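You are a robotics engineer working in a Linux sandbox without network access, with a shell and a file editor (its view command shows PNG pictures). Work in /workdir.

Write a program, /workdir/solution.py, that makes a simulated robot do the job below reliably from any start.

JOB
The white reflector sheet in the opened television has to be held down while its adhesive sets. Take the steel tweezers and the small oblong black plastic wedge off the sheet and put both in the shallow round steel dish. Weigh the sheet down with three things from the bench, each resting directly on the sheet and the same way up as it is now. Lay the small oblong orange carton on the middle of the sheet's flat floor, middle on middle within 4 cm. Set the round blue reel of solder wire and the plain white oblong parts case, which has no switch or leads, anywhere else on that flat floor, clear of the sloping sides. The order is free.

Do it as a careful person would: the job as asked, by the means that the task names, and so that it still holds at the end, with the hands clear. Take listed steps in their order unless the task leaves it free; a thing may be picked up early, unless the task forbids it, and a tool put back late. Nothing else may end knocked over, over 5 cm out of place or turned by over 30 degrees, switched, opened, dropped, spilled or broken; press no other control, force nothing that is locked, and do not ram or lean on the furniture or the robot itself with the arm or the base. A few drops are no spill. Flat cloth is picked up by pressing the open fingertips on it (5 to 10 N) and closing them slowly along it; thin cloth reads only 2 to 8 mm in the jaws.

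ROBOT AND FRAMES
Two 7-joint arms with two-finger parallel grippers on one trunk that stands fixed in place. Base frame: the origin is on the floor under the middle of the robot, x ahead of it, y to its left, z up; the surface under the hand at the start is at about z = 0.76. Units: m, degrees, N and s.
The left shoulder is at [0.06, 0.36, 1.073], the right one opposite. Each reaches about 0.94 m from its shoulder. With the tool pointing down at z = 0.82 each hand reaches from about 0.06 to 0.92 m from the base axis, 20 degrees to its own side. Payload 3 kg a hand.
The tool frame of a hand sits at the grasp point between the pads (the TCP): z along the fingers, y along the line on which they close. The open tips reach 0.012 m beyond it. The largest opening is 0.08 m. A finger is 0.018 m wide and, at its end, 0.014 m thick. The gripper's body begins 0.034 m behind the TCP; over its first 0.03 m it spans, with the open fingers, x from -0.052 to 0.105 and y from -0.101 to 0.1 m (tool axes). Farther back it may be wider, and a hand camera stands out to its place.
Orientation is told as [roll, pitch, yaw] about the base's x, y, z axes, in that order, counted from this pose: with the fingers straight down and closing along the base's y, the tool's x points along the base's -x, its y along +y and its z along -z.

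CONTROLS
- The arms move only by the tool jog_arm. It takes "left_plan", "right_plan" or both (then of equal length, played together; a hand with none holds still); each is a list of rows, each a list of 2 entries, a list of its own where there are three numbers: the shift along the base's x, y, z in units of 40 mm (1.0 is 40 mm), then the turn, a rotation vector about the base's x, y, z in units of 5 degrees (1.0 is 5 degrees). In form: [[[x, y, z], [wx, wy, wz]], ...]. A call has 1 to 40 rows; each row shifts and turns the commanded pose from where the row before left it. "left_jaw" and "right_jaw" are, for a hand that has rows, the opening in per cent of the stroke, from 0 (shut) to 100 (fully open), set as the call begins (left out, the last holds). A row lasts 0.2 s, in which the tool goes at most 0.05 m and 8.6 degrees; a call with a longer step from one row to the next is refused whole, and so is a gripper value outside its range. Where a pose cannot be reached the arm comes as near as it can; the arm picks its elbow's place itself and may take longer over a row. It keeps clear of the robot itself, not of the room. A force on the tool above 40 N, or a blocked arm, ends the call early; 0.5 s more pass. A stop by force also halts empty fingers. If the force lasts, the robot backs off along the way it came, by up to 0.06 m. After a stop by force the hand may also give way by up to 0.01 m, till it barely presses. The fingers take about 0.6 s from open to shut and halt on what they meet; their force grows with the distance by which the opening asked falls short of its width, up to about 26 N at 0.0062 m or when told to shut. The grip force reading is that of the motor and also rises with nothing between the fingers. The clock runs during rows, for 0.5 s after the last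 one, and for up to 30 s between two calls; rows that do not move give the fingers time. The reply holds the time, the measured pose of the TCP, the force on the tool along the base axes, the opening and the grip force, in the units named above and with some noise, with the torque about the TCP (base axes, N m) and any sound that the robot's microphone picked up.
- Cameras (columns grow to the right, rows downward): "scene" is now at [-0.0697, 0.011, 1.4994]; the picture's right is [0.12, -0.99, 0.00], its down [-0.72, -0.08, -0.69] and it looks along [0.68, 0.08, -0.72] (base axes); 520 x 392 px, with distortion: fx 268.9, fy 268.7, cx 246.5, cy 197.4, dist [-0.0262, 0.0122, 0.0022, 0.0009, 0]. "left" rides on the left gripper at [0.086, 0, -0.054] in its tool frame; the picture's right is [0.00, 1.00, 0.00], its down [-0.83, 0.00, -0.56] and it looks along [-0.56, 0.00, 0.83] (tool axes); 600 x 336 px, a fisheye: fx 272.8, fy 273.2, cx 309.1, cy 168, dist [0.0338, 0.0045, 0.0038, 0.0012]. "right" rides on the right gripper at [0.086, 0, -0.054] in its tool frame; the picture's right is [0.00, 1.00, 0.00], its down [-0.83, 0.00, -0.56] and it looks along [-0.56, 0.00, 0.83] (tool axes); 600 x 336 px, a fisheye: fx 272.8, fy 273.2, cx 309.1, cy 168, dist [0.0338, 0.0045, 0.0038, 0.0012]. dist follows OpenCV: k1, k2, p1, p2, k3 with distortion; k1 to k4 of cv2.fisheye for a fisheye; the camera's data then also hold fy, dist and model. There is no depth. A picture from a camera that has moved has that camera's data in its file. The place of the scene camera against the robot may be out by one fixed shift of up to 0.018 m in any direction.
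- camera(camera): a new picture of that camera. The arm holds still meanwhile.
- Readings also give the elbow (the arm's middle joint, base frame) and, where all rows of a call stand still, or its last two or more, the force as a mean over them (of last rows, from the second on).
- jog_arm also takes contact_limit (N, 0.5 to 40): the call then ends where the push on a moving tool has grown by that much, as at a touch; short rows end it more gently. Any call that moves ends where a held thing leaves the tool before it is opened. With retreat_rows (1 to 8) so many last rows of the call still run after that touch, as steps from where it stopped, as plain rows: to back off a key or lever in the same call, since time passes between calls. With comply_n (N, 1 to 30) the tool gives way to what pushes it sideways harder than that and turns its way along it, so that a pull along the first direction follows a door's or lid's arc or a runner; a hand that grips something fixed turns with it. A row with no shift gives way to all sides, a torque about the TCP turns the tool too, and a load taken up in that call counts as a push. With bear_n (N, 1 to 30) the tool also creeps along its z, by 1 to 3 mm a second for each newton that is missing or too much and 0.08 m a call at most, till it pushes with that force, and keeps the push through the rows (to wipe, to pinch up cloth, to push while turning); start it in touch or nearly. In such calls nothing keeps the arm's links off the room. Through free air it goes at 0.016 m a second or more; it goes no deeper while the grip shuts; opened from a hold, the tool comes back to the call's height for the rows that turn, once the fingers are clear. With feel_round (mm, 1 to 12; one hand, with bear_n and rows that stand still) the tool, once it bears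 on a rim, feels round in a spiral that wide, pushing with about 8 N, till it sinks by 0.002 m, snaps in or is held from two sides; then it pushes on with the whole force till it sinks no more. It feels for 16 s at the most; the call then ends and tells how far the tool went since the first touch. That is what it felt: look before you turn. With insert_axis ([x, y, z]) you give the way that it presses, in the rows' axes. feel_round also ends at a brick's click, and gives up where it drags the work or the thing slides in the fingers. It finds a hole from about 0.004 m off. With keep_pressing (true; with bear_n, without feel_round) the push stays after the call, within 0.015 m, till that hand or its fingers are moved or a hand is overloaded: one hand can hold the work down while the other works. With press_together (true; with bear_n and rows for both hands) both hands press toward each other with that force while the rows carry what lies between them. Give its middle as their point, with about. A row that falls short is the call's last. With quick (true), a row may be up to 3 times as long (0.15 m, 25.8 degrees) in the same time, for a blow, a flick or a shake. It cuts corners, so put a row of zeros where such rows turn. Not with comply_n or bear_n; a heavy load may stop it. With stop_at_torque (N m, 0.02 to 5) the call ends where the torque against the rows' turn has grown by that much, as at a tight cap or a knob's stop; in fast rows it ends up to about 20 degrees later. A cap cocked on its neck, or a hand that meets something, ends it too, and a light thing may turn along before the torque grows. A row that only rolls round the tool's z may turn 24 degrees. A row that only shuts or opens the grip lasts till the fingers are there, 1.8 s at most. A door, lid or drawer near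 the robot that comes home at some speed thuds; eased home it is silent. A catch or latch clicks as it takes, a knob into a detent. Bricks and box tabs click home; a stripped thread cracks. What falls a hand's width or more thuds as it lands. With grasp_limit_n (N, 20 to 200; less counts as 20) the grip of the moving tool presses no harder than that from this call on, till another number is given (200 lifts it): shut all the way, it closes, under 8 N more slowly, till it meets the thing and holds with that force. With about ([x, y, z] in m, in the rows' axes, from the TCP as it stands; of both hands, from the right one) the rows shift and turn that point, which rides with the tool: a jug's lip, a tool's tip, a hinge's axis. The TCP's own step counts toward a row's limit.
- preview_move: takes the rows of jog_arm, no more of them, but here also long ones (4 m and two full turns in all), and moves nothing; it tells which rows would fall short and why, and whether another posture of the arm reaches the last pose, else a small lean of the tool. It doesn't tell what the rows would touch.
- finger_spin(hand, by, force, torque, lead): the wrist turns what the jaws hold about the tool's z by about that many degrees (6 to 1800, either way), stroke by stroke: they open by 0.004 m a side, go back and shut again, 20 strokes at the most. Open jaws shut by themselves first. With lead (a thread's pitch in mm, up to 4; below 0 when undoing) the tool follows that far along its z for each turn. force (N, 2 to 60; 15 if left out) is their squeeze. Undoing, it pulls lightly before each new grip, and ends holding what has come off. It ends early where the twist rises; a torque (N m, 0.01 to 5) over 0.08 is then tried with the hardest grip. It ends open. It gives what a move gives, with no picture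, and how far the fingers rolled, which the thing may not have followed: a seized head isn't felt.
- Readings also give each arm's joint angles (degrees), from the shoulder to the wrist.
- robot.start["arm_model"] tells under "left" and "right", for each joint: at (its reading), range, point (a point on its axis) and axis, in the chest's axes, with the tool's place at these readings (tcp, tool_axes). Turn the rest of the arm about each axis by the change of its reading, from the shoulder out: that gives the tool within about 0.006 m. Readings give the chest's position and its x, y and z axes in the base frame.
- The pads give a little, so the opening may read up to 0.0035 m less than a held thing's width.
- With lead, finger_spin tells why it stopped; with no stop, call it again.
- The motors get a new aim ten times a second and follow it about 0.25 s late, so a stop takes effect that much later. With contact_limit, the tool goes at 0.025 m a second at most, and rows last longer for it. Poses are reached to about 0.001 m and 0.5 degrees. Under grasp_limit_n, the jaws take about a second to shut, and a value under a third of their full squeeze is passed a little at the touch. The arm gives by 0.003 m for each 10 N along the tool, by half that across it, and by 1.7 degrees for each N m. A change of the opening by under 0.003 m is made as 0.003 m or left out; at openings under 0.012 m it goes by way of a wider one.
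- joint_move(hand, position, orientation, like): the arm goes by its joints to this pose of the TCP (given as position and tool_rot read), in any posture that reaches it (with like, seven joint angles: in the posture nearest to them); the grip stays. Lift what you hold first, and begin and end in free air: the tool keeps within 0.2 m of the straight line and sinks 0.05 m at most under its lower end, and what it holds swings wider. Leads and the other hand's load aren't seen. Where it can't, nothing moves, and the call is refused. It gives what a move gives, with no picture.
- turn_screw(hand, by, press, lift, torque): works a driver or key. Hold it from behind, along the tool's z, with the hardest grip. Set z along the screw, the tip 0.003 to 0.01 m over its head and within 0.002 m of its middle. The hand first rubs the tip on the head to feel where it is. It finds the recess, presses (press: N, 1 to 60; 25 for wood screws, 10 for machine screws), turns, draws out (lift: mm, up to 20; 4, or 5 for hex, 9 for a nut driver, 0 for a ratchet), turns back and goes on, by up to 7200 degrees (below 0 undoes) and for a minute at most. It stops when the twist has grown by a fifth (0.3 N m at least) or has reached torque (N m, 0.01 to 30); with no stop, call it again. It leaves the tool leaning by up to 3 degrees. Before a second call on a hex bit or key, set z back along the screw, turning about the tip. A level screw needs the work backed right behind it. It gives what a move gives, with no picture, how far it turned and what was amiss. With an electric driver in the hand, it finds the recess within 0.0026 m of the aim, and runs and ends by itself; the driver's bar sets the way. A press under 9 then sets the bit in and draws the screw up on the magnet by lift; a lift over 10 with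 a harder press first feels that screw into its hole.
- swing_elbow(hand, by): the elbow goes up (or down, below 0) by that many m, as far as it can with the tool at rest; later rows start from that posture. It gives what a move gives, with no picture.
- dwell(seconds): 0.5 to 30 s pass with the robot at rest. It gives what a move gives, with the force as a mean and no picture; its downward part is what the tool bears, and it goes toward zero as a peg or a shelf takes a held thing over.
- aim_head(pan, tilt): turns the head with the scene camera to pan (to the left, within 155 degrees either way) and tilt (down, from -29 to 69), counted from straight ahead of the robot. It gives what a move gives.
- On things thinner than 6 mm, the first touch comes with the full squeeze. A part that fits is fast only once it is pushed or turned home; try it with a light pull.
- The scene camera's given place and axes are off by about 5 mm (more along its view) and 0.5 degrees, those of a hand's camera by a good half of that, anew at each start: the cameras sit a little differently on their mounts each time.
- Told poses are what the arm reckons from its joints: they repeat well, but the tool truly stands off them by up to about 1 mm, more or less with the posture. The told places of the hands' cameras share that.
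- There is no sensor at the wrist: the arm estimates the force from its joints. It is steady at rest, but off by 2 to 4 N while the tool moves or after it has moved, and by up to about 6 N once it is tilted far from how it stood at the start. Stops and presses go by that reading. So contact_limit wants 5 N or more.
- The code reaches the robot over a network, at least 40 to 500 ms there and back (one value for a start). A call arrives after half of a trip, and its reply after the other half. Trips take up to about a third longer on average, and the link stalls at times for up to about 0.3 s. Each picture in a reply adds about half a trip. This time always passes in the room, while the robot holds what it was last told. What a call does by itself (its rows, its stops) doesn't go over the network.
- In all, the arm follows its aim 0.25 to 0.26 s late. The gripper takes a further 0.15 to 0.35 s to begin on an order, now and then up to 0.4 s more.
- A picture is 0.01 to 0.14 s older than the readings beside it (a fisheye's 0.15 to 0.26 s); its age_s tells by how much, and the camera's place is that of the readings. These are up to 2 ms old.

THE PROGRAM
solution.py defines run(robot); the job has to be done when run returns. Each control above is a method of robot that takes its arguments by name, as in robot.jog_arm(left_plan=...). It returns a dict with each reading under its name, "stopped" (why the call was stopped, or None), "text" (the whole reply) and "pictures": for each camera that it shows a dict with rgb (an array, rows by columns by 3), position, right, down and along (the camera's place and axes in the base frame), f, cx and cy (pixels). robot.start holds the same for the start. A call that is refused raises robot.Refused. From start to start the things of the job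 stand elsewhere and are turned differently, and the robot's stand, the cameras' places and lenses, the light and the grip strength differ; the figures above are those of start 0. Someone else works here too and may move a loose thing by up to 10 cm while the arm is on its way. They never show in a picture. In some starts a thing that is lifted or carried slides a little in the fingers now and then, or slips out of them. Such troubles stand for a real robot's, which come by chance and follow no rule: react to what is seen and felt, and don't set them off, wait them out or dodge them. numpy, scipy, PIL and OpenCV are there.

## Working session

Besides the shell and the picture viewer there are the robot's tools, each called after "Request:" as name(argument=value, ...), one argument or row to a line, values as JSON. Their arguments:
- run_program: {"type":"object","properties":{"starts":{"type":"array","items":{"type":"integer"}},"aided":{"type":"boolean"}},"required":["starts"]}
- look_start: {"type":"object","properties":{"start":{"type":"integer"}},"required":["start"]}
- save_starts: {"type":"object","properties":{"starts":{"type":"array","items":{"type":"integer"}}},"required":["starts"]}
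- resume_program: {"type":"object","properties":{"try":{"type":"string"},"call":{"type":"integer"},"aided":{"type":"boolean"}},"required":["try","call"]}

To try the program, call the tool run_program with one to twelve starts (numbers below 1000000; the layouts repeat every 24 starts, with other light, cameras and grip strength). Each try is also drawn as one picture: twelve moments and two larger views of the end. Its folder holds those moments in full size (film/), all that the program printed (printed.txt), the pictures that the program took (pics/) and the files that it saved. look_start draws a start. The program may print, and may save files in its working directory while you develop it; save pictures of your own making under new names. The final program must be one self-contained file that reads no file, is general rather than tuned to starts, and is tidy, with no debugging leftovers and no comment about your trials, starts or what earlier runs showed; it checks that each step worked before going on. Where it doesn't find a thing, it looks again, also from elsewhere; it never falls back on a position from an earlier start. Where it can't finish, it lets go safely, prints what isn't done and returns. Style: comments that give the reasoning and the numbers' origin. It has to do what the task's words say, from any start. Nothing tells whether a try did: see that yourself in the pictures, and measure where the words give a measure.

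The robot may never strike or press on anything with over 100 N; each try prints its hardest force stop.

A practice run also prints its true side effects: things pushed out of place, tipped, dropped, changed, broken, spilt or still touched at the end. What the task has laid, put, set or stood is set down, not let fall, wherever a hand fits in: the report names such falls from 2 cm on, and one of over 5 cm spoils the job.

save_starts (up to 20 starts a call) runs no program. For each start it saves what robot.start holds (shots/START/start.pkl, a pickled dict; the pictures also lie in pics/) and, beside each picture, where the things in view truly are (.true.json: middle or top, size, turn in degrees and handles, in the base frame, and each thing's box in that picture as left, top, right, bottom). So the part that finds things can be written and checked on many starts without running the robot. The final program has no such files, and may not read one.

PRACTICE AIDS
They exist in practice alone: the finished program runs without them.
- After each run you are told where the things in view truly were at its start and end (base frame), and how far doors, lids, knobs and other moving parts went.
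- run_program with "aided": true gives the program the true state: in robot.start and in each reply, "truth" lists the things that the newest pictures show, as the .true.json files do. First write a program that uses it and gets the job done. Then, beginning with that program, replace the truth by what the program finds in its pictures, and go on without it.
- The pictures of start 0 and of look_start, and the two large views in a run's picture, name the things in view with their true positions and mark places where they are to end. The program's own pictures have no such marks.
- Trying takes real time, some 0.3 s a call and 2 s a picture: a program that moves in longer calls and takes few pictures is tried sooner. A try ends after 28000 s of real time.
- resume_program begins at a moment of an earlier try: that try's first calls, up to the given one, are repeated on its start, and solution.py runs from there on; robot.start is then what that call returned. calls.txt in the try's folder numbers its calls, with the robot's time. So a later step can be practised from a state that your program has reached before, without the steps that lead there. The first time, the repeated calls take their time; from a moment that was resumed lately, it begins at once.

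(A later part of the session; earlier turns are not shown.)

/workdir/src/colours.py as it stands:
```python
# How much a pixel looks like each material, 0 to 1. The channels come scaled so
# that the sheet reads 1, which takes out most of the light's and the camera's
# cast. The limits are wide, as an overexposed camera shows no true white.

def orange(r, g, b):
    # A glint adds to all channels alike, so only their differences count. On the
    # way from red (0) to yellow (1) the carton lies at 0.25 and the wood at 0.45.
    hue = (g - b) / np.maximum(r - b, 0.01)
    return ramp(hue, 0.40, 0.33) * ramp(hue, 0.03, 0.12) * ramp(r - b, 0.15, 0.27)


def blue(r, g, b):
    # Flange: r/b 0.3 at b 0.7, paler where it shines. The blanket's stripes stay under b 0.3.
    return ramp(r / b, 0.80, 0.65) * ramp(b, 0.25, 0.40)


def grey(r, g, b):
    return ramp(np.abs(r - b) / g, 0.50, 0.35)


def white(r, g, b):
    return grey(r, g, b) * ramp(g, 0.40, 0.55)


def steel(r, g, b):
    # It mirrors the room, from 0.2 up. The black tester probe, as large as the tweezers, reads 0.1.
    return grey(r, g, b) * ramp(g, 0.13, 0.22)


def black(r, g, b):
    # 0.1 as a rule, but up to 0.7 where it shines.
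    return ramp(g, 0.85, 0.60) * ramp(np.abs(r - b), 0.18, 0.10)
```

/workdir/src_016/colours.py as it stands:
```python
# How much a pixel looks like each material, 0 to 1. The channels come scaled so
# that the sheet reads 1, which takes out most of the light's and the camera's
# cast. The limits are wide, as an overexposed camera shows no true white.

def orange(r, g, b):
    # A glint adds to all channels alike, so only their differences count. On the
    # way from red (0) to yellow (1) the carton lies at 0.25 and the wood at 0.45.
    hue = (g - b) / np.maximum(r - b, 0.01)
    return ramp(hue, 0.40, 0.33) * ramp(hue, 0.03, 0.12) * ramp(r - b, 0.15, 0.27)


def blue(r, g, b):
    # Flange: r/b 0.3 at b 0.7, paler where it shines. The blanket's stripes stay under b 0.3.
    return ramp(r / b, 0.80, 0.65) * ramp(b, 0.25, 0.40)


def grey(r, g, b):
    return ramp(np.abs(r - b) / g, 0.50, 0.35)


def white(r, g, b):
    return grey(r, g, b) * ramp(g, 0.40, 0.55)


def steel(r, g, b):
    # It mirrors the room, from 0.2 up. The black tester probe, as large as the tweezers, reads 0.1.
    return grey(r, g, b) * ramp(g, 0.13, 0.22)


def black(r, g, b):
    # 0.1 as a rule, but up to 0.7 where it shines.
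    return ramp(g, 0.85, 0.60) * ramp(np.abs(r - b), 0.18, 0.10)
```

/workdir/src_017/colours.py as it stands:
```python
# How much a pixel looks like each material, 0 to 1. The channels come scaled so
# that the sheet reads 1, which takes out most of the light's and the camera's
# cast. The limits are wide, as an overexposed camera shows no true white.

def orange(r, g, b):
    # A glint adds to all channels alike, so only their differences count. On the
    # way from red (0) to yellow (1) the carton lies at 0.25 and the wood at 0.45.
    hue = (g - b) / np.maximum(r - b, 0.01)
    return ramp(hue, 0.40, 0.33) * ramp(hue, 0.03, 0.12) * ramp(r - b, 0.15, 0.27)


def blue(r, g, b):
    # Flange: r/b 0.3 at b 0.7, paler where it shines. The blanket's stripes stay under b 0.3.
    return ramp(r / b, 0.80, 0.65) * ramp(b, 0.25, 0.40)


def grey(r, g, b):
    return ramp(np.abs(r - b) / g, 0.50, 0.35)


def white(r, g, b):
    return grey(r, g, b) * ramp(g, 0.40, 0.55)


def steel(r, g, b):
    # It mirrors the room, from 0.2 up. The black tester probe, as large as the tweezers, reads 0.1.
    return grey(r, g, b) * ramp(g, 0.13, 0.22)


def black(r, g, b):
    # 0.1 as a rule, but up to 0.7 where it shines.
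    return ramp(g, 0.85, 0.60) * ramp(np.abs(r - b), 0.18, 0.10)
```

```bash
cd /workdir && wc -l src/*.py && cat build.py
```

```text
  301 src/a_model.py
  373 src/b_vision.py
  239 src/c_arm.py
   32 src/colours.py
  221 src/d_plan.py
  399 src/e_job.py
 1565 total
import sys,glob
s=''.join(open(f).read() for f in sorted(glob.glob('src/[a-z]_*.py'))).replace('#COLOURS\n',open('src/colours.py').read())
open('dev/sol.py','w').write(s)
mode=sys.argv[1] if len(sys.argv)>1 else 'final'
if mode=='lib': sys.exit()
if mode=='final': s=''.join(l for l in s.splitlines(True) if '#DEV' not in l)
if mode!='final': s+=f'\nUSE_TRUTH={mode=="truth"}\n'+open('dev/suffix.py').read()
for extra in sys.argv[2:]: s+=open(extra).read()
open('solution.py','w').write(s)
```

```bash
cd /workdir && cat src/a_model.py && head -c 1500 src/colours.py
```

```text
"""Clear the reflector sheet of an opened television and weigh it down.

The head camera finds the television and the hand cameras find everything
else, by fitting each thing's known outline and colour to a rectified picture.
Every thing then goes through one cycle: look from just above it, grip, carry
low, set down by touch, look again. What is not where it belongs after that
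look (moved by someone, missed, slipped out) goes through the cycle anew.

Units are m, degrees and N, in the base frame. Sizes of things were measured on
the things themselves; those of the robot come from its description.
"""
from copy import copy
from dataclasses import dataclass, field, replace
from itertools import product

import cv2
import numpy as np
from scipy.optimize import linprog
from scipy.spatial.transform import Rotation

# ------------------------------------------------------------------ the bench

BENCH_Z = 0.761             # between the bare top (0.760) and the blanket (0.762)
FLOOR_Z = 0.772             # the sheet's flat floor
SHEET_EDGE_Z = 0.809        # where the sloping sides meet the black frame
FRAME_Z = 0.814             # top of that frame, the highest thing to cross
FLOOR_HALF = np.array([0.298, 0.122])   # half sizes, along and across the set
SHEET_HALF = np.array([0.349, 0.200])
FRAME_HALF = np.array([0.364, 0.211])
# Two rows of LED lenses stand through the floor, 0.088 to each side of its
# middle. Between them a thing rests on the sheet and on nothing else.
BAND_HALF = np.array([0.280, 0.070])
FLOOR_SHIFT = 0.005         # the near side is steeper, so the floor lies this much nearer

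DISH_FLOOR_Z = 0.766
DISH_FLOOR_R, DISH_RIM_R = 0.039, 0.049     # its wall slopes from the one to the other
# The tweezers are longer than the dish is wide. They lie in it with the joined
# end on its floor and the points over the rim: 0.020 of rise in 0.085.
TWEEZERS_PITCH = 14.0


class Trouble(Exception):
    """A step did not work out; the text says which."""


class Slipped(Trouble):
    """The fingers have lost what they held."""


class Lost(Trouble):
    """A thing is in none of the pictures; looking once more would show the same."""


def unit(angle):
    return np.array([np.cos(np.radians(angle)), np.sin(np.radians(angle))])


def bearing(vector):
    return float(np.degrees(np.arctan2(vector[1], vector[0])))


def norm(vector):
    return np.linalg.norm(vector, axis=-1)


def ramp(value, zero, one):
    """0 where value is at or beyond `zero`, 1 at or beyond `one`, linear between."""
    return np.clip((value - zero) / (one - zero), 0.0, 1.0)


def swing(lean):
    """The turn that raises a level direction; lean is that direction times degrees."""
    return Rotation.from_rotvec([lean[1], -lean[0], 0], degrees=True)


def oblong(length, width):
    return np.array([[1, 1], [-1, 1], [-1, -1], [1, -1]]) * [length / 2, width / 2]


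def disc(diameter):
    return np.array([unit(a) for a in range(0, 360, 18)]) * diameter / 2


def pointed(half_outline):
    """A whole outline from its left half, listed from the point to the blunt end."""
    half = np.array(half_outline)
    return np.vstack([half, half[:0:-1] * [1, -1]])


def edge_points(outline, piece, count):
    """The outline cut into pieces: count points on each, and each piece's outward normal."""
    points, normals = [], []
    for a, b in zip(outline, np.roll(outline, -1, axis=0)):
        pieces = int(np.ceil(norm(b - a) / piece))
        parts = (np.arange(pieces * count) + 0.5) / (pieces * count)
        points += list((a + np.outer(parts, b - a)).reshape(pieces, count, 2))
        normals += [unit(bearing(b - a) - 90)] * pieces
    return np.array(points), np.array(normals)


#COLOURS


@dataclass(eq=False)
class Thing:
    name: str
    outline: np.ndarray     # seen from above, counter-clockwise, long axis along x
    height: float
    period: int             # the turn after which it looks the same; 0 if round
    colour: object
    faint: float            # a step in brightness below this share is no edge of it
    inner_edges: tuple = ()     # more (outline, height) that show from above

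    @property
    def edges(self):
        return ((self.outline, self.height),) + self.inner_edges

    @property
    def length(self):
        return float(np.ptp(self.outline[:, 0]))

    @property
    def width(self):
        return float(np.ptp(self.outline[:, 1]))

    @property
    def release_opening(self):
        """In the dish there is room for only 0.004 of play a side."""
        return self.width + (0.008 if self in SMALL else 0.024)


WEDGE = Thing("black wedge", oblong(0.032, 0.009), 0.008, 180, black, 0.07)
TWEEZERS = Thing("steel tweezers",
                 pointed([[0.0635, 0], [0.036, 0.004], [0.015, 0.005], [-0.0625, 0.0043]]),
                 0.005, 360, steel, 0.03)
CARTON = Thing("orange carton", oblong(0.110, 0.040), 0.026, 180, orange, 0.03)
REEL = Thing("reel of solder wire", disc(0.053), 0.026, 0, blue, 0.03)
CASE = Thing("white parts case", oblong(0.118, 0.049), 0.029, 180, white, 0.015)
DISH = Thing("steel dish", disc(0.103), 0.024, 0, steel, 0.015,
             ((disc(2 * DISH_FLOOR_R), DISH_FLOOR_Z - BENCH_Z),))
SMALL = (WEDGE, TWEEZERS)
# Far end, middle, near end: no weight is carried over another, and the sheet
# is held by the time the heavy reel comes down on it.
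WEIGHTS = (CASE, CARTON, REEL)


@dataclass
class Place:
    """Where something lies: the middle of its underside and the direction of its long axis."""
    xy: np.ndarray
    yaw: float = 0.0
    z: float = BENCH_Z
    lean: np.ndarray = field(default_factory=lambda: np.zeros(2))   # uphill, times degrees
    score: float = 0.0      # how well the picture agreed, 0 to 1

    @property
    def position(self):
        return np.append(self.xy, self.z)

    @property
    def axes(self):
        return np.array([unit(self.yaw), unit(self.yaw + 90)])

    def to_local(self, xy):
        return (xy - self.xy) @ self.axes.T

    def to_base(self, local):
        return self.xy + np.asarray(local) @ self.axes

    def to_space(self, local, height=0.0):
        """Like to_base, but with the slant, and that high over the underside."""
        level = np.insert(np.asarray(local, float) @ self.axes, 2, height, axis=-1)
        return self.position + swing(self.lean).apply(level)

    def underside_z(self, xy):
        return self.z + (xy - self.xy) @ unit(bearing(self.lean)) * np.tan(np.radians(norm(self.lean)))


@dataclass
class Surface:
    """Something to lie on: its height at given points, and which of them it takes in."""
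    z: object
    holds: object


def level(z, holds=lambda xy: True):
    return Surface(lambda xy: z, holds)


class Bench:
    """What is known of the bench: the television and the things last seen."""

    def __init__(self, sheet):
        self.sheet = sheet
        self.at = {}
        self.fallen = {}        # where a thing left the fingers, until it has been set down anew
        self.bare_way = None    # a picture of the way to the dish, from before anything could fall there
        self.cramped = []       # places where the open fingers did not get down
        self.tip_gap = 0.0012   # kept between fingertips and ground: what a pose may be off by

    @property
    def floor(self):
        across = self.sheet.axes[1]
        away = across * np.sign(across[0])
        return Place(self.sheet.xy - FLOOR_SHIFT * away, self.sheet.yaw)

    def sheet_z(self, xy, margin=0.0):
        up_the_side = ramp(np.abs(self.sheet.to_local(xy)) + margin, FLOOR_HALF, SHEET_HALF).max(axis=-1)
        return FLOOR_Z + up_the_side * (SHEET_EDGE_Z - FLOOR_Z)

    def within(self, half, xy):
        return (np.abs(self.sheet.to_local(xy)) < half).all(axis=-1)

    def ground(self, xy, margin=0.0):
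        """Height of bench or television under xy, the walls thickened by margin."""
        return np.where(self.within(SHEET_HALF - margin, xy), self.sheet_z(xy, margin),
                        np.where(self.within(FRAME_HALF + margin, xy), FRAME_Z, BENCH_Z))

    def surfaces(self, thing, eye):
        """Where a camera at eye may see the thing lie flat."""
        def free(xy, but=SMALL if thing is DISH else ()):   # or part of the tweezers would pass for the wedge
            return np.all([self.gap(other, xy) > 0.002 for other in self.at if other not in (thing, *but)], axis=0)

        def on_the_bench(xy):       # and not behind the television
            sight = xy + (eye[:2] - xy) * (FRAME_Z - BENCH_Z - thing.height) / (eye[2] - BENCH_Z - thing.height)
            return (free(xy) & ~self.within(FRAME_HALF + thing.width / 2 - 0.005, xy)
                    & ~self.within(FRAME_HALF + 0.005, sight))

        def in_the_dish(xy):
            return free(xy, [DISH]) & (norm(xy - self.at[DISH].xy) < DISH_FLOOR_R - 0.006)

        found = []
        if thing not in SMALL or thing in self.fallen:
            found.append(level(BENCH_Z, on_the_bench))
        if thing is not DISH:
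            # The crease round the floor has the look of tweezers, a vent in the side that of the wedge.
            half = FLOOR_HALF + (0.01 if thing in self.fallen or thing in WEIGHTS else -0.015)
            found.append(Surface(self.sheet_z, lambda xy: free(xy) & self.within(half, xy)))
        if thing is WEDGE and DISH in self.at:
            found.append(level(DISH_FLOOR_Z, in_the_dish))
        return found

    def gap(self, thing, xy, place=None):
        """Distance from xy to the thing's footprint, below 0 inside it."""
        local = (place or self.at[thing]).to_local(xy)
        if not thing.period:
            return norm(local) - thing.width / 2
        return (np.abs(local) - [thing.length / 2, thing.width / 2]).max(axis=-1)

    def top(self, xy, ignore, margin=0.0):
        """Height of the highest that stands within margin of xy."""
        top = self.ground(xy, margin)
        for thing, place in self.at.items():
            if thing not in ignore:
                height = place.underside_z(xy) + thing.height
                if thing is DISH:
                    height = np.interp(norm(xy - place.xy) + margin, (DISH_FLOOR_R, DISH_RIM_R),
                                       (DISH_FLOOR_Z, BENCH_Z + DISH.height))
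                top = np.where(self.gap(thing, xy) < margin, np.maximum(top, height), top)
        return top

    def headroom(self, points, ignore, margin=0.005):
        """Least height of the points over all else. A hand camera's wide view may be off by the margin."""
        return float((points[:, 2] - self.top(points[:, :2], ignore, margin)).min())

    def rest(self, thing, place):
        """The place with the height and slant at which the thing comes to rest there.

        That is the plane, of all those over what is under it, that lies lowest at its middle.
        """
        rim = edge_points(thing.outline, 0.002, 1)[0][:, 0]
        for _ in range(2):      # the second time with the footprint shortened by the slant
            under = place.to_space(rim)[:, :2]
            terms = np.column_stack([under - place.xy, np.ones(len(under))])
            *slope, z = linprog([0, 0, 1], -terms, -self.top(under, [thing, WEDGE]), bounds=(None, None)).x
            steepness = min(np.degrees(np.arctan(norm(slope))), 45)     # beyond that it slides off
            place = replace(place, z=z, lean=unit(bearing(slope)) * steepness)
        return place

    def in_dish(self, thing):
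        # The middle must be well inside the rim, or the tweezers would tip out over it.
        return (thing in SMALL and thing in self.at and DISH in self.at
                and self.gap(DISH, self.at[thing].xy) < -0.008)

    def band_margin(self, thing, place):
        """How far the whole footprint keeps inside the free band of the floor."""
        return float((BAND_HALF - np.abs(self.floor.to_local(place.to_base(thing.outline)))).min())

    def is_done(self, thing):
        if thing not in self.at:
            return False
        if thing in SMALL:
            return bool(self.in_dish(thing))
        place = self.at[thing]
        off_middle = norm(place.xy - self.floor.xy)
        # The lenses begin 0.007 outside the band, which leaves 0.003 for measuring.
        if self.band_margin(thing, place) < -0.003 or place.z > FLOOR_Z + 0.002:
            return False
        if thing is CARTON:
            return bool(off_middle < 0.025)     # 0.04 is allowed; the rest is for measuring
        return self.is_done(CARTON) or bool(self.gap(thing, self.floor.xy) > CARTON.length / 2)
# How much a pixel looks like each material, 0 to 1. The channels come scaled so
# that the sheet reads 1, which takes out most of the light's and the camera's
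# cast. The limits are wide, as an overexposed camera shows no true white.

def orange(r, g, b):
    # A glint adds to all channels alike, so only their differences count. On the
    # way from red (0) to yellow (1) the carton lies at 0.25 and the wood at 0.45.
    hue = (g - b) / np.maximum(r - b, 0.01)
    return ramp(hue, 0.40, 0.33) * ramp(hue, 0.03, 0.12) * ramp(r - b, 0.15, 0.27)


def blue(r, g, b):
    # Flange: r/b 0.3 at b 0.7, paler where it shines. The blanket's stripes stay under b 0.3.
    return ramp(r / b, 0.80, 0.65) * ramp(b, 0.25, 0.40)


def grey(r, g, b):
    return ramp(np.abs(r - b) / g, 0.50, 0.35)


def white(r, g, b):
    return grey(r, g, b) * ramp(g, 0.40, 0.55)


def steel(r, g, b):
    # It mirrors the room, from 0.2 up. The black tester probe, as large as the tweezers, reads 0.1.
    return grey(r, g, b) * ramp(g, 0.13, 0.22)


def black(r, g, b):
    # 0.1 as a rule, but up to 0.7 where it shines.
    return ramp(g, 0.85, 0.60) * ramp(np.abs(r - b), 0.18, 0.10)
```

```bash
cd /workdir && cat src/b_vision.py
```

```text
# --------------------------------------------------------------------- seeing

DARK = 0.08                 # added before taking logarithms, or black would be all noise
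# A thing in plain view scores 0.6 to 0.9, in glare or half hidden down to 0.3. Bare
# ground stays under that, and the closest look-alikes on the bench under 0.5.
FAINT, FAIR, SURE = 0.3, 0.4, 0.52


class Picture:
    """One camera picture, with its lens and its colours scaled to white."""

    def __init__(self, data, white=None, offset=(0, 0, 0)):
        self.data = data
        self.axes = np.array([data["right"], data["down"], data["along"]], float)
        self.position = data["position"] + offset @ self.axes
        rgb = np.asarray(data["rgb"], np.float32)
        if white is None:       # sheet or diffuser plate fill the brightest sixth of such a view
            light = rgb.sum(axis=2)
            white = np.median(rgb[light >= np.percentile(light, 84)], axis=0)
        self.white = white
        self.rgb = np.maximum(rgb / white, 0.01).astype(np.float32)
        self.valid = np.ones(rgb.shape[:2], np.uint8)
        self.changed = np.ones(rgb.shape[:2], np.float32)

    def project(self, points):
        """Column and row of base-frame points, by OpenCV's two lens models."""
        x, y, z = np.moveaxis((points - self.position) @ self.axes.T, -1, 0)
        k = self.data["dist"]
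        if self.data["model"] == "fisheye":
            off_axis = np.hypot(x, y) + 1e-9
            angle = np.arctan2(off_axis, z)
            scale = angle * np.polyval([k[3], k[2], k[1], k[0], 1], angle ** 2) / off_axis
            u, v = x * scale, y * scale
        else:
            x, y = x / np.maximum(z, 0.01), y / np.maximum(z, 0.01)
            r2 = np.minimum(x * x + y * y, 3.0)     # the polynomial holds only within the picture
            scale = np.polyval([k[4], k[1], k[0], 1], r2)
            u = x * scale + 2 * k[2] * x * y + k[3] * (r2 + 2 * x * x)
            v = y * scale + 2 * k[3] * x * y + k[2] * (r2 + 2 * y * y)
        return np.stack([self.data["cx"] + self.data["f"] * u,
                         self.data["cy"] + self.data["fy"] * v], axis=-1).astype(np.float32)

    def hide_hand(self, pose, opening):
        """Mark the fingers and the fisheye's dark corners as no evidence."""
        rows, columns = np.indices(self.valid.shape)
        self.valid[np.hypot(columns - self.data["cx"], rows - self.data["cy"]) > 1.1 * self.data["f"]] = 0
        pad = product((-0.009, 0.009), (0.0, 0.014), (-0.009, 0.012))
        shank = product((-0.009, 0.009), ((0.006, 0.0), (0.016, 0.0), (0.010, -0.04), (0.027, -0.04)))
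        for corners in (list(pad), [(x, y, z) for x, (y, z) in shank]):
            for side in (-1, 1):
                pixels = self.project(pose.to_base(np.add(corners, [0, opening / 2, 0]) * [1, side, 1]))
                cv2.fillConvexPoly(self.valid, cv2.convexHull(pixels.round().astype(np.int32)), 0)

    def aim(self, z):
        """Where the camera's axis meets the level z."""
        return (self.position + self.axes[2] * (z - self.position[2]) / self.axes[2, 2])[:2]

    def pixels(self, xy, z):
        return self.project(np.dstack([xy, np.broadcast_to(z, xy.shape[:2])]))

    def sample(self, xy, z):
        """Colour at a 2-D array of points, and whether the picture shows each."""
        pixels = self.pixels(xy, z)
        return (cv2.remap(self.rgb, pixels, None, cv2.INTER_LINEAR, borderMode=cv2.BORDER_REPLICATE),
                cv2.remap(self.valid, pixels, None, cv2.INTER_NEAREST).astype(np.float32))

    def news(self, xy, z):
        """How far each point is both shown and not known as bare ground, 0 to 1."""
        return cv2.remap(self.changed * self.valid, self.pixels(xy, z), None, cv2.INTER_NEAREST)

    def levelled(self, place):
        """The picture as if the camera had been turned along with a slanted place until that lay level."""
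        picture, back = copy(self), swing(-place.lean)
        picture.position = place.position + back.apply(self.position - place.position)
        picture.axes = back.apply(self.axes)
        return picture


def camera_offset(picture, pose, opening):
    """How far a hand camera sits off its told place, in its own axes.

    That may be 0.01, as much as the dish has room to spare. The fingers serve
    as a gauge: each dark pad meets its light shank in a bent seam, which shows
    whatever lies behind it.
    """
    tip, bend, back = np.array([[0.009, 0.0093, 0.0085], [0.009, 0.0093, -0.0056], [-0.009, 0.0074, -0.0074]])
    seam = np.vstack([np.linspace(tip, bend, 14)[1:-1], np.linspace(bend, back, 14)[1:-1]]) + [0, opening / 2, 0]
    to_shank = np.repeat([[0, 1, 0], [0, 0.3, -1]], 12, axis=0)
    light = np.log(picture.rgb.mean(axis=2) + 0.02)

    def contrast(shifts, depth, side):
        shank, pad = (cv2.remap(light, picture.project(pose.to_base(points * [1, side, 1]) - shifts[:, None]),
                                None, cv2.INTER_LINEAR) for points in (seam + depth * to_shank, seam - depth * to_shank))
        return np.clip(shank - pad, -1, 1).mean(axis=1)

    best = np.zeros(3)
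    for step, count in ((0.0015, 10), (0.0006, 3), (0.0002, 3)):
        shifts = best + step * np.array(list(product(range(-count, count + 1), repeat=3)))
        scores = np.mean([contrast(shifts, *both) for both in product((0.0003, 0.0006, 0.0012), (-1, 1))], axis=0)
        best = shifts[scores.argmax()]
    # The shank is over twice as light as the pad. Without that, the told place stands.
    return picture.axes @ best if scores.max() > 0.4 else np.zeros(3)


def grid(low, high, cell):
    """Points from corner to corner; rows run along the base's x, columns along its y."""
    return np.dstack(np.meshgrid(*(np.arange(a, b, cell) for a, b in zip(low, high)), indexing="ij"))


def placed(local, poses):
    """Local points (n, 2) for each of the poses (m, 4: x, y, yaw, scale), as (m, n, 2)."""
    cos, sin = unit(poses[:, 2:3]) * poses[:, 3:]
    return np.dstack([poses[:, :1] + cos * local[:, 0] - sin * local[:, 1],
                      poses[:, 1:2] + sin * local[:, 0] + cos * local[:, 1]])


def climb(score, place, shift, turn, rounds):
    """Refine a place on ever finer grids; score rates an array of poses.

    The size is refined too, by up to 3 %: from close by, a thing that lies
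    0.003 higher than reckoned looks that much larger.
    """
    best = np.append(place.xy, [place.yaw, 1.0])
    steps = np.array(list(product(range(-2, 3), range(-2, 3), range(-1, 2) if turn else [0], range(-1, 2))))
    for level in range(rounds):
        poses = best + steps * [shift, shift, turn, 0.013] * 0.6 ** level
        scores = score(poses)
        best = poses[scores.argmax()]
    place = Place(best[:2], float(best[2]), score=float(scores.max()))
    place.scale = best[3] #DEV
    return place


def sheet_scores(picture, poses, depths):
    """The share of the sheet's outline that is white within and black without.

    The frame reads under 0.2 of the sheet; the wood round the diffuser plate,
    which is as large and as white, reads about 0.6 in red.
    """
    points, normals = edge_points(oblong(*2 * SHEET_HALF), 0.03, 1)
    total = 0
    for depth in depths:
        inner, seen_in = picture.sample(placed(points[:, 0] - depth * normals, poses), SHEET_EDGE_Z)
        outer, seen_out = picture.sample(placed(points[:, 0] + depth * normals, poses), SHEET_EDGE_Z)
        light, dark = inner.min(axis=2), outer.max(axis=2)
        total += (ramp(light, 0.3, 0.5) * ramp(dark / light, 0.6, 0.3) * seen_in * seen_out).mean(axis=1)
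    return total / len(depths)


def fit_sheet(picture, guess):
    place = climb(lambda poses: sheet_scores(picture, poses, (0.008, 0.02, 0.04)), guess, 0.015, 3.5, 3)
    place = climb(lambda poses: sheet_scores(picture, poses, (0.003, 0.006, 0.01)), place, 0.004, 0.8, 4)
    return place if place.score > 0.35 else None    # an arm may hide half of it


def find_sheet(picture):
    """Try the sheet everywhere on the bench, then refine the best few."""
    poses = np.array(list(product(np.arange(0.25, 0.9, 0.03), np.arange(-0.7, 0.7, 0.03), range(0, 180, 10), [1])))
    scores = np.concatenate([sheet_scores(picture, part, (0.025,)) for part in np.array_split(poses, 10)])
    fits = [fit_sheet(picture, Place(pose[:2], pose[2])) for pose in poses[np.argsort(-scores)[:6]]]
    return max(filter(None, fits), key=lambda place: place.score, default=None)


def likely_places(picture, thing, surface, xy, radius, yaws=range(0, 360, 6)):
    """The best few places for the thing's top, from a picture rectified at its height.

    An edge counts by its direction rather than its strength, since that of the
    white case on the white sheet is a step of only 3 %. Doubling the angle
    makes opposite steps agree, and lets cloth and wood grain cancel out.
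    """
    def allowed(points):
        return surface.holds(points) & (norm(points - xy) < radius)

    coarse = grid(xy - radius, xy + radius, 0.005)
    coarse = coarse[allowed(coarse) & (picture.sample(coarse, surface.z(coarse) + thing.height)[1] > 0)]
    if not len(coarse):
        return []
    margin = thing.length / 2 + 0.008
    points = grid(coarse.min(axis=0) - margin, coarse.max(axis=0) + margin, 0.001)
    rgb, seen = picture.sample(points, surface.z(points) + thing.height)
    rgb = cv2.GaussianBlur(rgb, (0, 0), 1.0)
    dx, dy = np.gradient(np.log(rgb + DARK), axis=(0, 1))
    weight = seen / ((dx * dx + dy * dy).sum(axis=2) + (0.8 * thing.faint) ** 2)
    layers = [(dx * dx - dy * dy).sum(axis=2) * weight, (2 * dx * dy).sum(axis=2) * weight,
              thing.colour(*np.moveaxis(rgb, 2, 0)) * picture.news(points, surface.z(points) + thing.height)]
    # From here on a cell is 0.002.
    *edges, colour = [cv2.GaussianBlur(layer, (0, 0), 1.2)[::2, ::2].astype(np.float32) for layer in layers]
    points = points[::2, ::2]
    rim, normals = edge_points(thing.outline, 0.001, 1)
    reach = round(margin / 0.002)
    best, best_yaw = np.zeros(colour.shape), np.zeros(colour.shape)
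    for yaw in sorted({yaw % max(thing.period, 1) for yaw in yaws}):
        frame = Place(np.zeros(2), yaw)
        cells = (frame.to_base(rim[:, 0]) / 0.002).round().astype(np.int32) + reach
        nx, ny = frame.to_base(normals).T
        kernels = np.zeros((3, 2 * reach + 1, 2 * reach + 1), np.float32)
        np.add.at(kernels[0], tuple(cells.T), (nx * nx - ny * ny) / len(rim))
        np.add.at(kernels[1], tuple(cells.T), 2 * nx * ny / len(rim))
        cv2.fillPoly(kernels[2], [cells[:, ::-1]], 1.0)
        score = (sum(cv2.filter2D(layer, -1, kernel) for layer, kernel in zip(edges, kernels))
                 * ramp(cv2.filter2D(colour, -1, kernels[2] / kernels[2].sum()), 0.0, 0.7))
        best_yaw[score > best] = yaw
        best = np.maximum(best, score)
    best *= allowed(points)
    places = []
    while len(places) < 8 and best.max() > (places[0].score / 2 if places else 0.08):
        peak = np.unravel_index(best.argmax(), best.shape)
        places.append(Place(points[peak], best_yaw[peak], score=best[peak]))
        # Only so much is ruled out sideways: beside a shadow lies the thing that casts it.
        best[(np.abs(places[-1].to_local(points)) < [thing.length / 3, thing.width / 2]).all(axis=2)] = 0
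    return places


def outline_scores(picture, thing, surface, poses):
    """How sharply an even face ends all along the thing's edges, 0 to 1.

    On each piece of an edge, the step across it is set against the step just
    inside it. Texture, soft shadows and noise give about the same for both.
    Each end is rated apart from the sides, or part of any stripe would pass.
    """
    middle = poses[:, :2].mean(axis=0)
    pixel = norm(np.append(middle, surface.z(middle)) - picture.position) / picture.data["f"]
    depths = np.array([-3, -1, 1]) * max(1.2 * pixel, 0.0009)
    total = 0
    for outline, height in thing.edges:
        points, normals = edge_points(outline, 0.013, 5)
        local = points + depths[:, None, None, None] * normals[:, None]
        local[..., 1] *= local[..., 1] * points[..., 1] > 0     # in a thin point, no deeper than its middle
        xy = placed(local.reshape(-1, 2), poses)
        rgb, seen = picture.sample(xy, surface.z(xy) + height)
        deep, inner, outer = np.log(rgb.reshape(len(poses), 3, -1, 5, 3).mean(axis=3) + DARK).swapaxes(0, 1)
        step, clutter = norm(outer - inner), norm(inner - deep) + thing.faint
        pieces = np.sqrt(np.maximum(step - clutter, 0) / (step + clutter))
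        pieces = np.where(seen.reshape(len(poses), 3, -1, 5).all(axis=(1, 3)), pieces, 0.2)
        facing = np.column_stack([np.abs(normals[:, 1]), np.maximum(normals[:, :1] * [1, -1], 0)])
        sides, front, back = (pieces @ facing / facing.sum(axis=0)).T
        total += sides * (0.6 + 0.4 * front) * (0.6 + 0.4 * back)
    return total / len(thing.edges)


def face_score(picture, thing, surface, place):
    """How well the top of a thing at place has its colour, 0 to 1."""
    half = np.array([thing.length, thing.width]) * 0.36     # within the outline, even a round one
    inside = place.to_base(grid(-half, half, 0.001))
    rgb, seen = picture.sample(inside, surface.z(inside) + thing.height)
    news = picture.news(inside, surface.z(inside) + thing.height)
    score = ramp((thing.colour(*np.moveaxis(rgb, 2, 0)) * news).mean(), 0.1, 0.6)
    if thing is CASE:
        # It is plain: fine lines stay under 2 %, against 8 % and more on a meter's dial or the tester.
        light = np.log(rgb.mean(axis=2))
        lines = cv2.GaussianBlur(light, (0, 0), 3.0) - cv2.GaussianBlur(light, (0, 0), 1.0)
        score *= ramp(np.percentile(lines * cv2.erode(seen, np.ones((9, 9))), 97), 0.07, 0.035)
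    if thing is WEDGE and surface.z(place.xy) > BENCH_Z:
        # On sheet and dish, light ground comes within 0.018 of each end; a dark slot or shadow goes on.
        strip = place.to_base(grid([-0.034, -0.014], [0.034, 0.014], 0.001))
        light = picture.sample(strip, surface.z(place.xy) + thing.height)[0].mean(axis=2)
        lighter = np.log(cv2.blur(light, (3, 3)) / np.percentile(rgb.mean(axis=2), 25))
        darkest = lighter[:, 7:-7].min(axis=1)
        beside = max(np.median(lighter[:, [0, -1]]), 0.2)
        score *= ramp(min(darkest[:18].max(), darkest[-18:].max()) / beside, 0.45, 0.65)
    place.dev = (0, place.score, score, np.median(rgb.reshape(-1,3),axis=0), surface.z(place.to_base(thing.outline))+thing.height) #DEV
    return float(score)


def fit_thing(picture, thing, surface, guess):
    """Refine a likely place. Its score then stands for both outline and colour."""
    def scores(poses):
        return outline_scores(picture, thing, surface, poses)

    turn = 0.25 / thing.length if thing.period else 0     # moves the ends by 0.002
    place = climb(scores, guess, 0.0012, turn, 3)
    # The long sides say little about where the ends are, or which end is which.
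    starts = np.array([[*place.to_base([along, 0]), place.yaw + flip, 1] for along, flip in product(
        np.linspace(-0.25, 0.25, 61) * thing.length, (0, 180) if thing.period == 360 else (0,))])
    start = starts[scores(starts).argmax()]
    place = climb(scores, Place(start[:2], start[2]), 0.0012, turn, 5)
    place.z = float(surface.z(place.xy))
    place.score *= face_score(picture, thing, surface, place)
    return place


def with_changes(picture, bench, xy):
    """The picture with a mark on all the ground round xy that still looks as it did when bare.

    The blanket's stripes are as dark and as narrow as the wedge. Only this tells them from it.
    """
    points = grid(xy - 0.2, xy + 0.2, 0.001)
    ground = bench.ground(points)
    (now, _), (then, known) = (view.sample(points, ground) for view in (picture, bench.bare_way))
    now, then = (np.log(cv2.GaussianBlur(rgb, (0, 0), 1.5) + 0.03) for rgb in (now, then))
    # What differs over 0.03 and more is the hand's shadow, or the other camera's cast.
    now -= (cv2.medianBlur(np.clip(128 + 80 * (now - then), 0, 255).astype(np.uint8), 31) - 128.0) / 80
    # The two pictures may lie 0.002 apart. Brightness counts for less than hue, as it goes with the view.
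    steps = (now - np.roll(then, shift, (0, 1)) for shift in product(range(-2, 3), repeat=2))
    change = np.min([norm(step - 0.7 * step.mean(axis=2, keepdims=True)) for step in steps], axis=0)
    # Grain alone makes 0.03. The floor is left unmarked, as a thing may fall back to where it lay.
    change = np.where(bench.within(FLOOR_HALF - 0.015, points), 1, ramp(change, 0.04, 0.10) * known)
    columns, rows = np.moveaxis(picture.pixels(points, ground).round().astype(int), 2, 0)
    marked = copy(picture)
    marked.changed = np.zeros_like(picture.changed)
    marked.changed[rows.clip(0, len(marked.changed) - 1), columns.clip(0, marked.changed.shape[1] - 1)] = change
    marked.changed = cv2.morphologyEx(marked.changed, cv2.MORPH_CLOSE, np.ones((5, 5)))     # between the points
    return marked


def flat_fits(picture, thing, bench, xy, radius, expected):
    """The likely places of a thing that lies flat, refined."""
    for surface in bench.surfaces(thing, picture.position):
        guesses = likely_places(picture, thing, surface, xy, radius)
        if expected and surface.holds(expected.xy):
            guesses.append(expected)
        for guess in guesses:
            place = fit_thing(picture, thing, surface, guess)
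            if surface.holds(place.xy):
                yield place


def on_slant(slant, place):
    """A place found in a levelled picture, taken back to the slant."""
    x, y, z = slant.to_space(slant.to_local(place.xy))
    return Place(np.array([x, y]), place.yaw, z, slant.lean, place.score)


def fit_slanted(picture, thing, bench, place):
    """Refine a place on uneven ground: each fit tells better how the thing rests, and so where it is."""
    fits = []
    for _ in range(3):
        slant = bench.rest(thing, place)
        # Start from where the line of sight to its top meets the new slant.
        view = picture.levelled(slant)
        sight = swing(-slant.lean).apply(place.to_space([0, 0], thing.height) - picture.position)
        xy = (view.position + sight * (slant.z + thing.height - view.position[2]) / sight[2])[:2]
        place = on_slant(slant, fit_thing(view, thing, level(slant.z), Place(xy, place.yaw)))
        place.scale = 1; place.dev = (1, place.score, 1, np.zeros(3), place.to_space(thing.outline, thing.height)[:, 2]) #DEV
        fits.append(place)
    return max(fits[1:], key=lambda fit: fit.score)


def slanted_guesses(picture, thing, bench, xy):
    """The best few places round xy for a thing that fell on the frame, a sloping side or another thing."""
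    guesses = []
    for spot, yaw in product(grid(xy - 0.1, xy + 0.11, 0.025).reshape(-1, 2), range(0, 180 if thing.period else 1, 45)):
        slant = Place(spot, yaw)
        if np.ptp(bench.top(slant.to_base(edge_points(thing.outline, 0.004, 1)[0]), [thing])) > 0.005:
            slant = bench.rest(thing, slant)
            yaws = [yaw + turn + flip for turn in range(-21, 22, 6) for flip in (0, 180)]
            guesses += [on_slant(slant, place) for place in
                        likely_places(picture.levelled(slant), thing, level(slant.z), spot, 0.02, yaws)[:1]]
    return sorted(guesses, key=lambda place: -place.score)[:8]


def find_thing(picture, thing, bench, xy, radius, least=FAIR, expected=None):
    """The place within radius of xy that best shows the thing, or None.

    It has to score least, but less near the place where the thing is expected:
    a look-alike would hardly lie just there.
    """
    def needed(place):
        return np.interp(norm(place.xy - expected.xy), (0.008, 0.03), (FAINT, least)) if expected else least

    if thing in SMALL and thing in bench.fallen:
        picture = with_changes(picture, bench, bench.fallen[thing])
    places = list(flat_fits(picture, thing, bench, xy, radius, expected))
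    last = bench.at.get(thing)
    if last and (norm(last.lean) > 1 or thing in bench.fallen):
        places.append(fit_slanted(picture, thing, bench, last))
    if thing in bench.fallen and all(place.score < 0.65 for place in places):    # this search is slow
        places += [fit_slanted(picture, thing, bench, guess)
                   for guess in slanted_guesses(picture, thing, bench, bench.fallen[thing])]
    bench.fits = places #DEV
    return max((p for p in places if p.score > needed(p)), key=lambda place: place.score, default=None)
```

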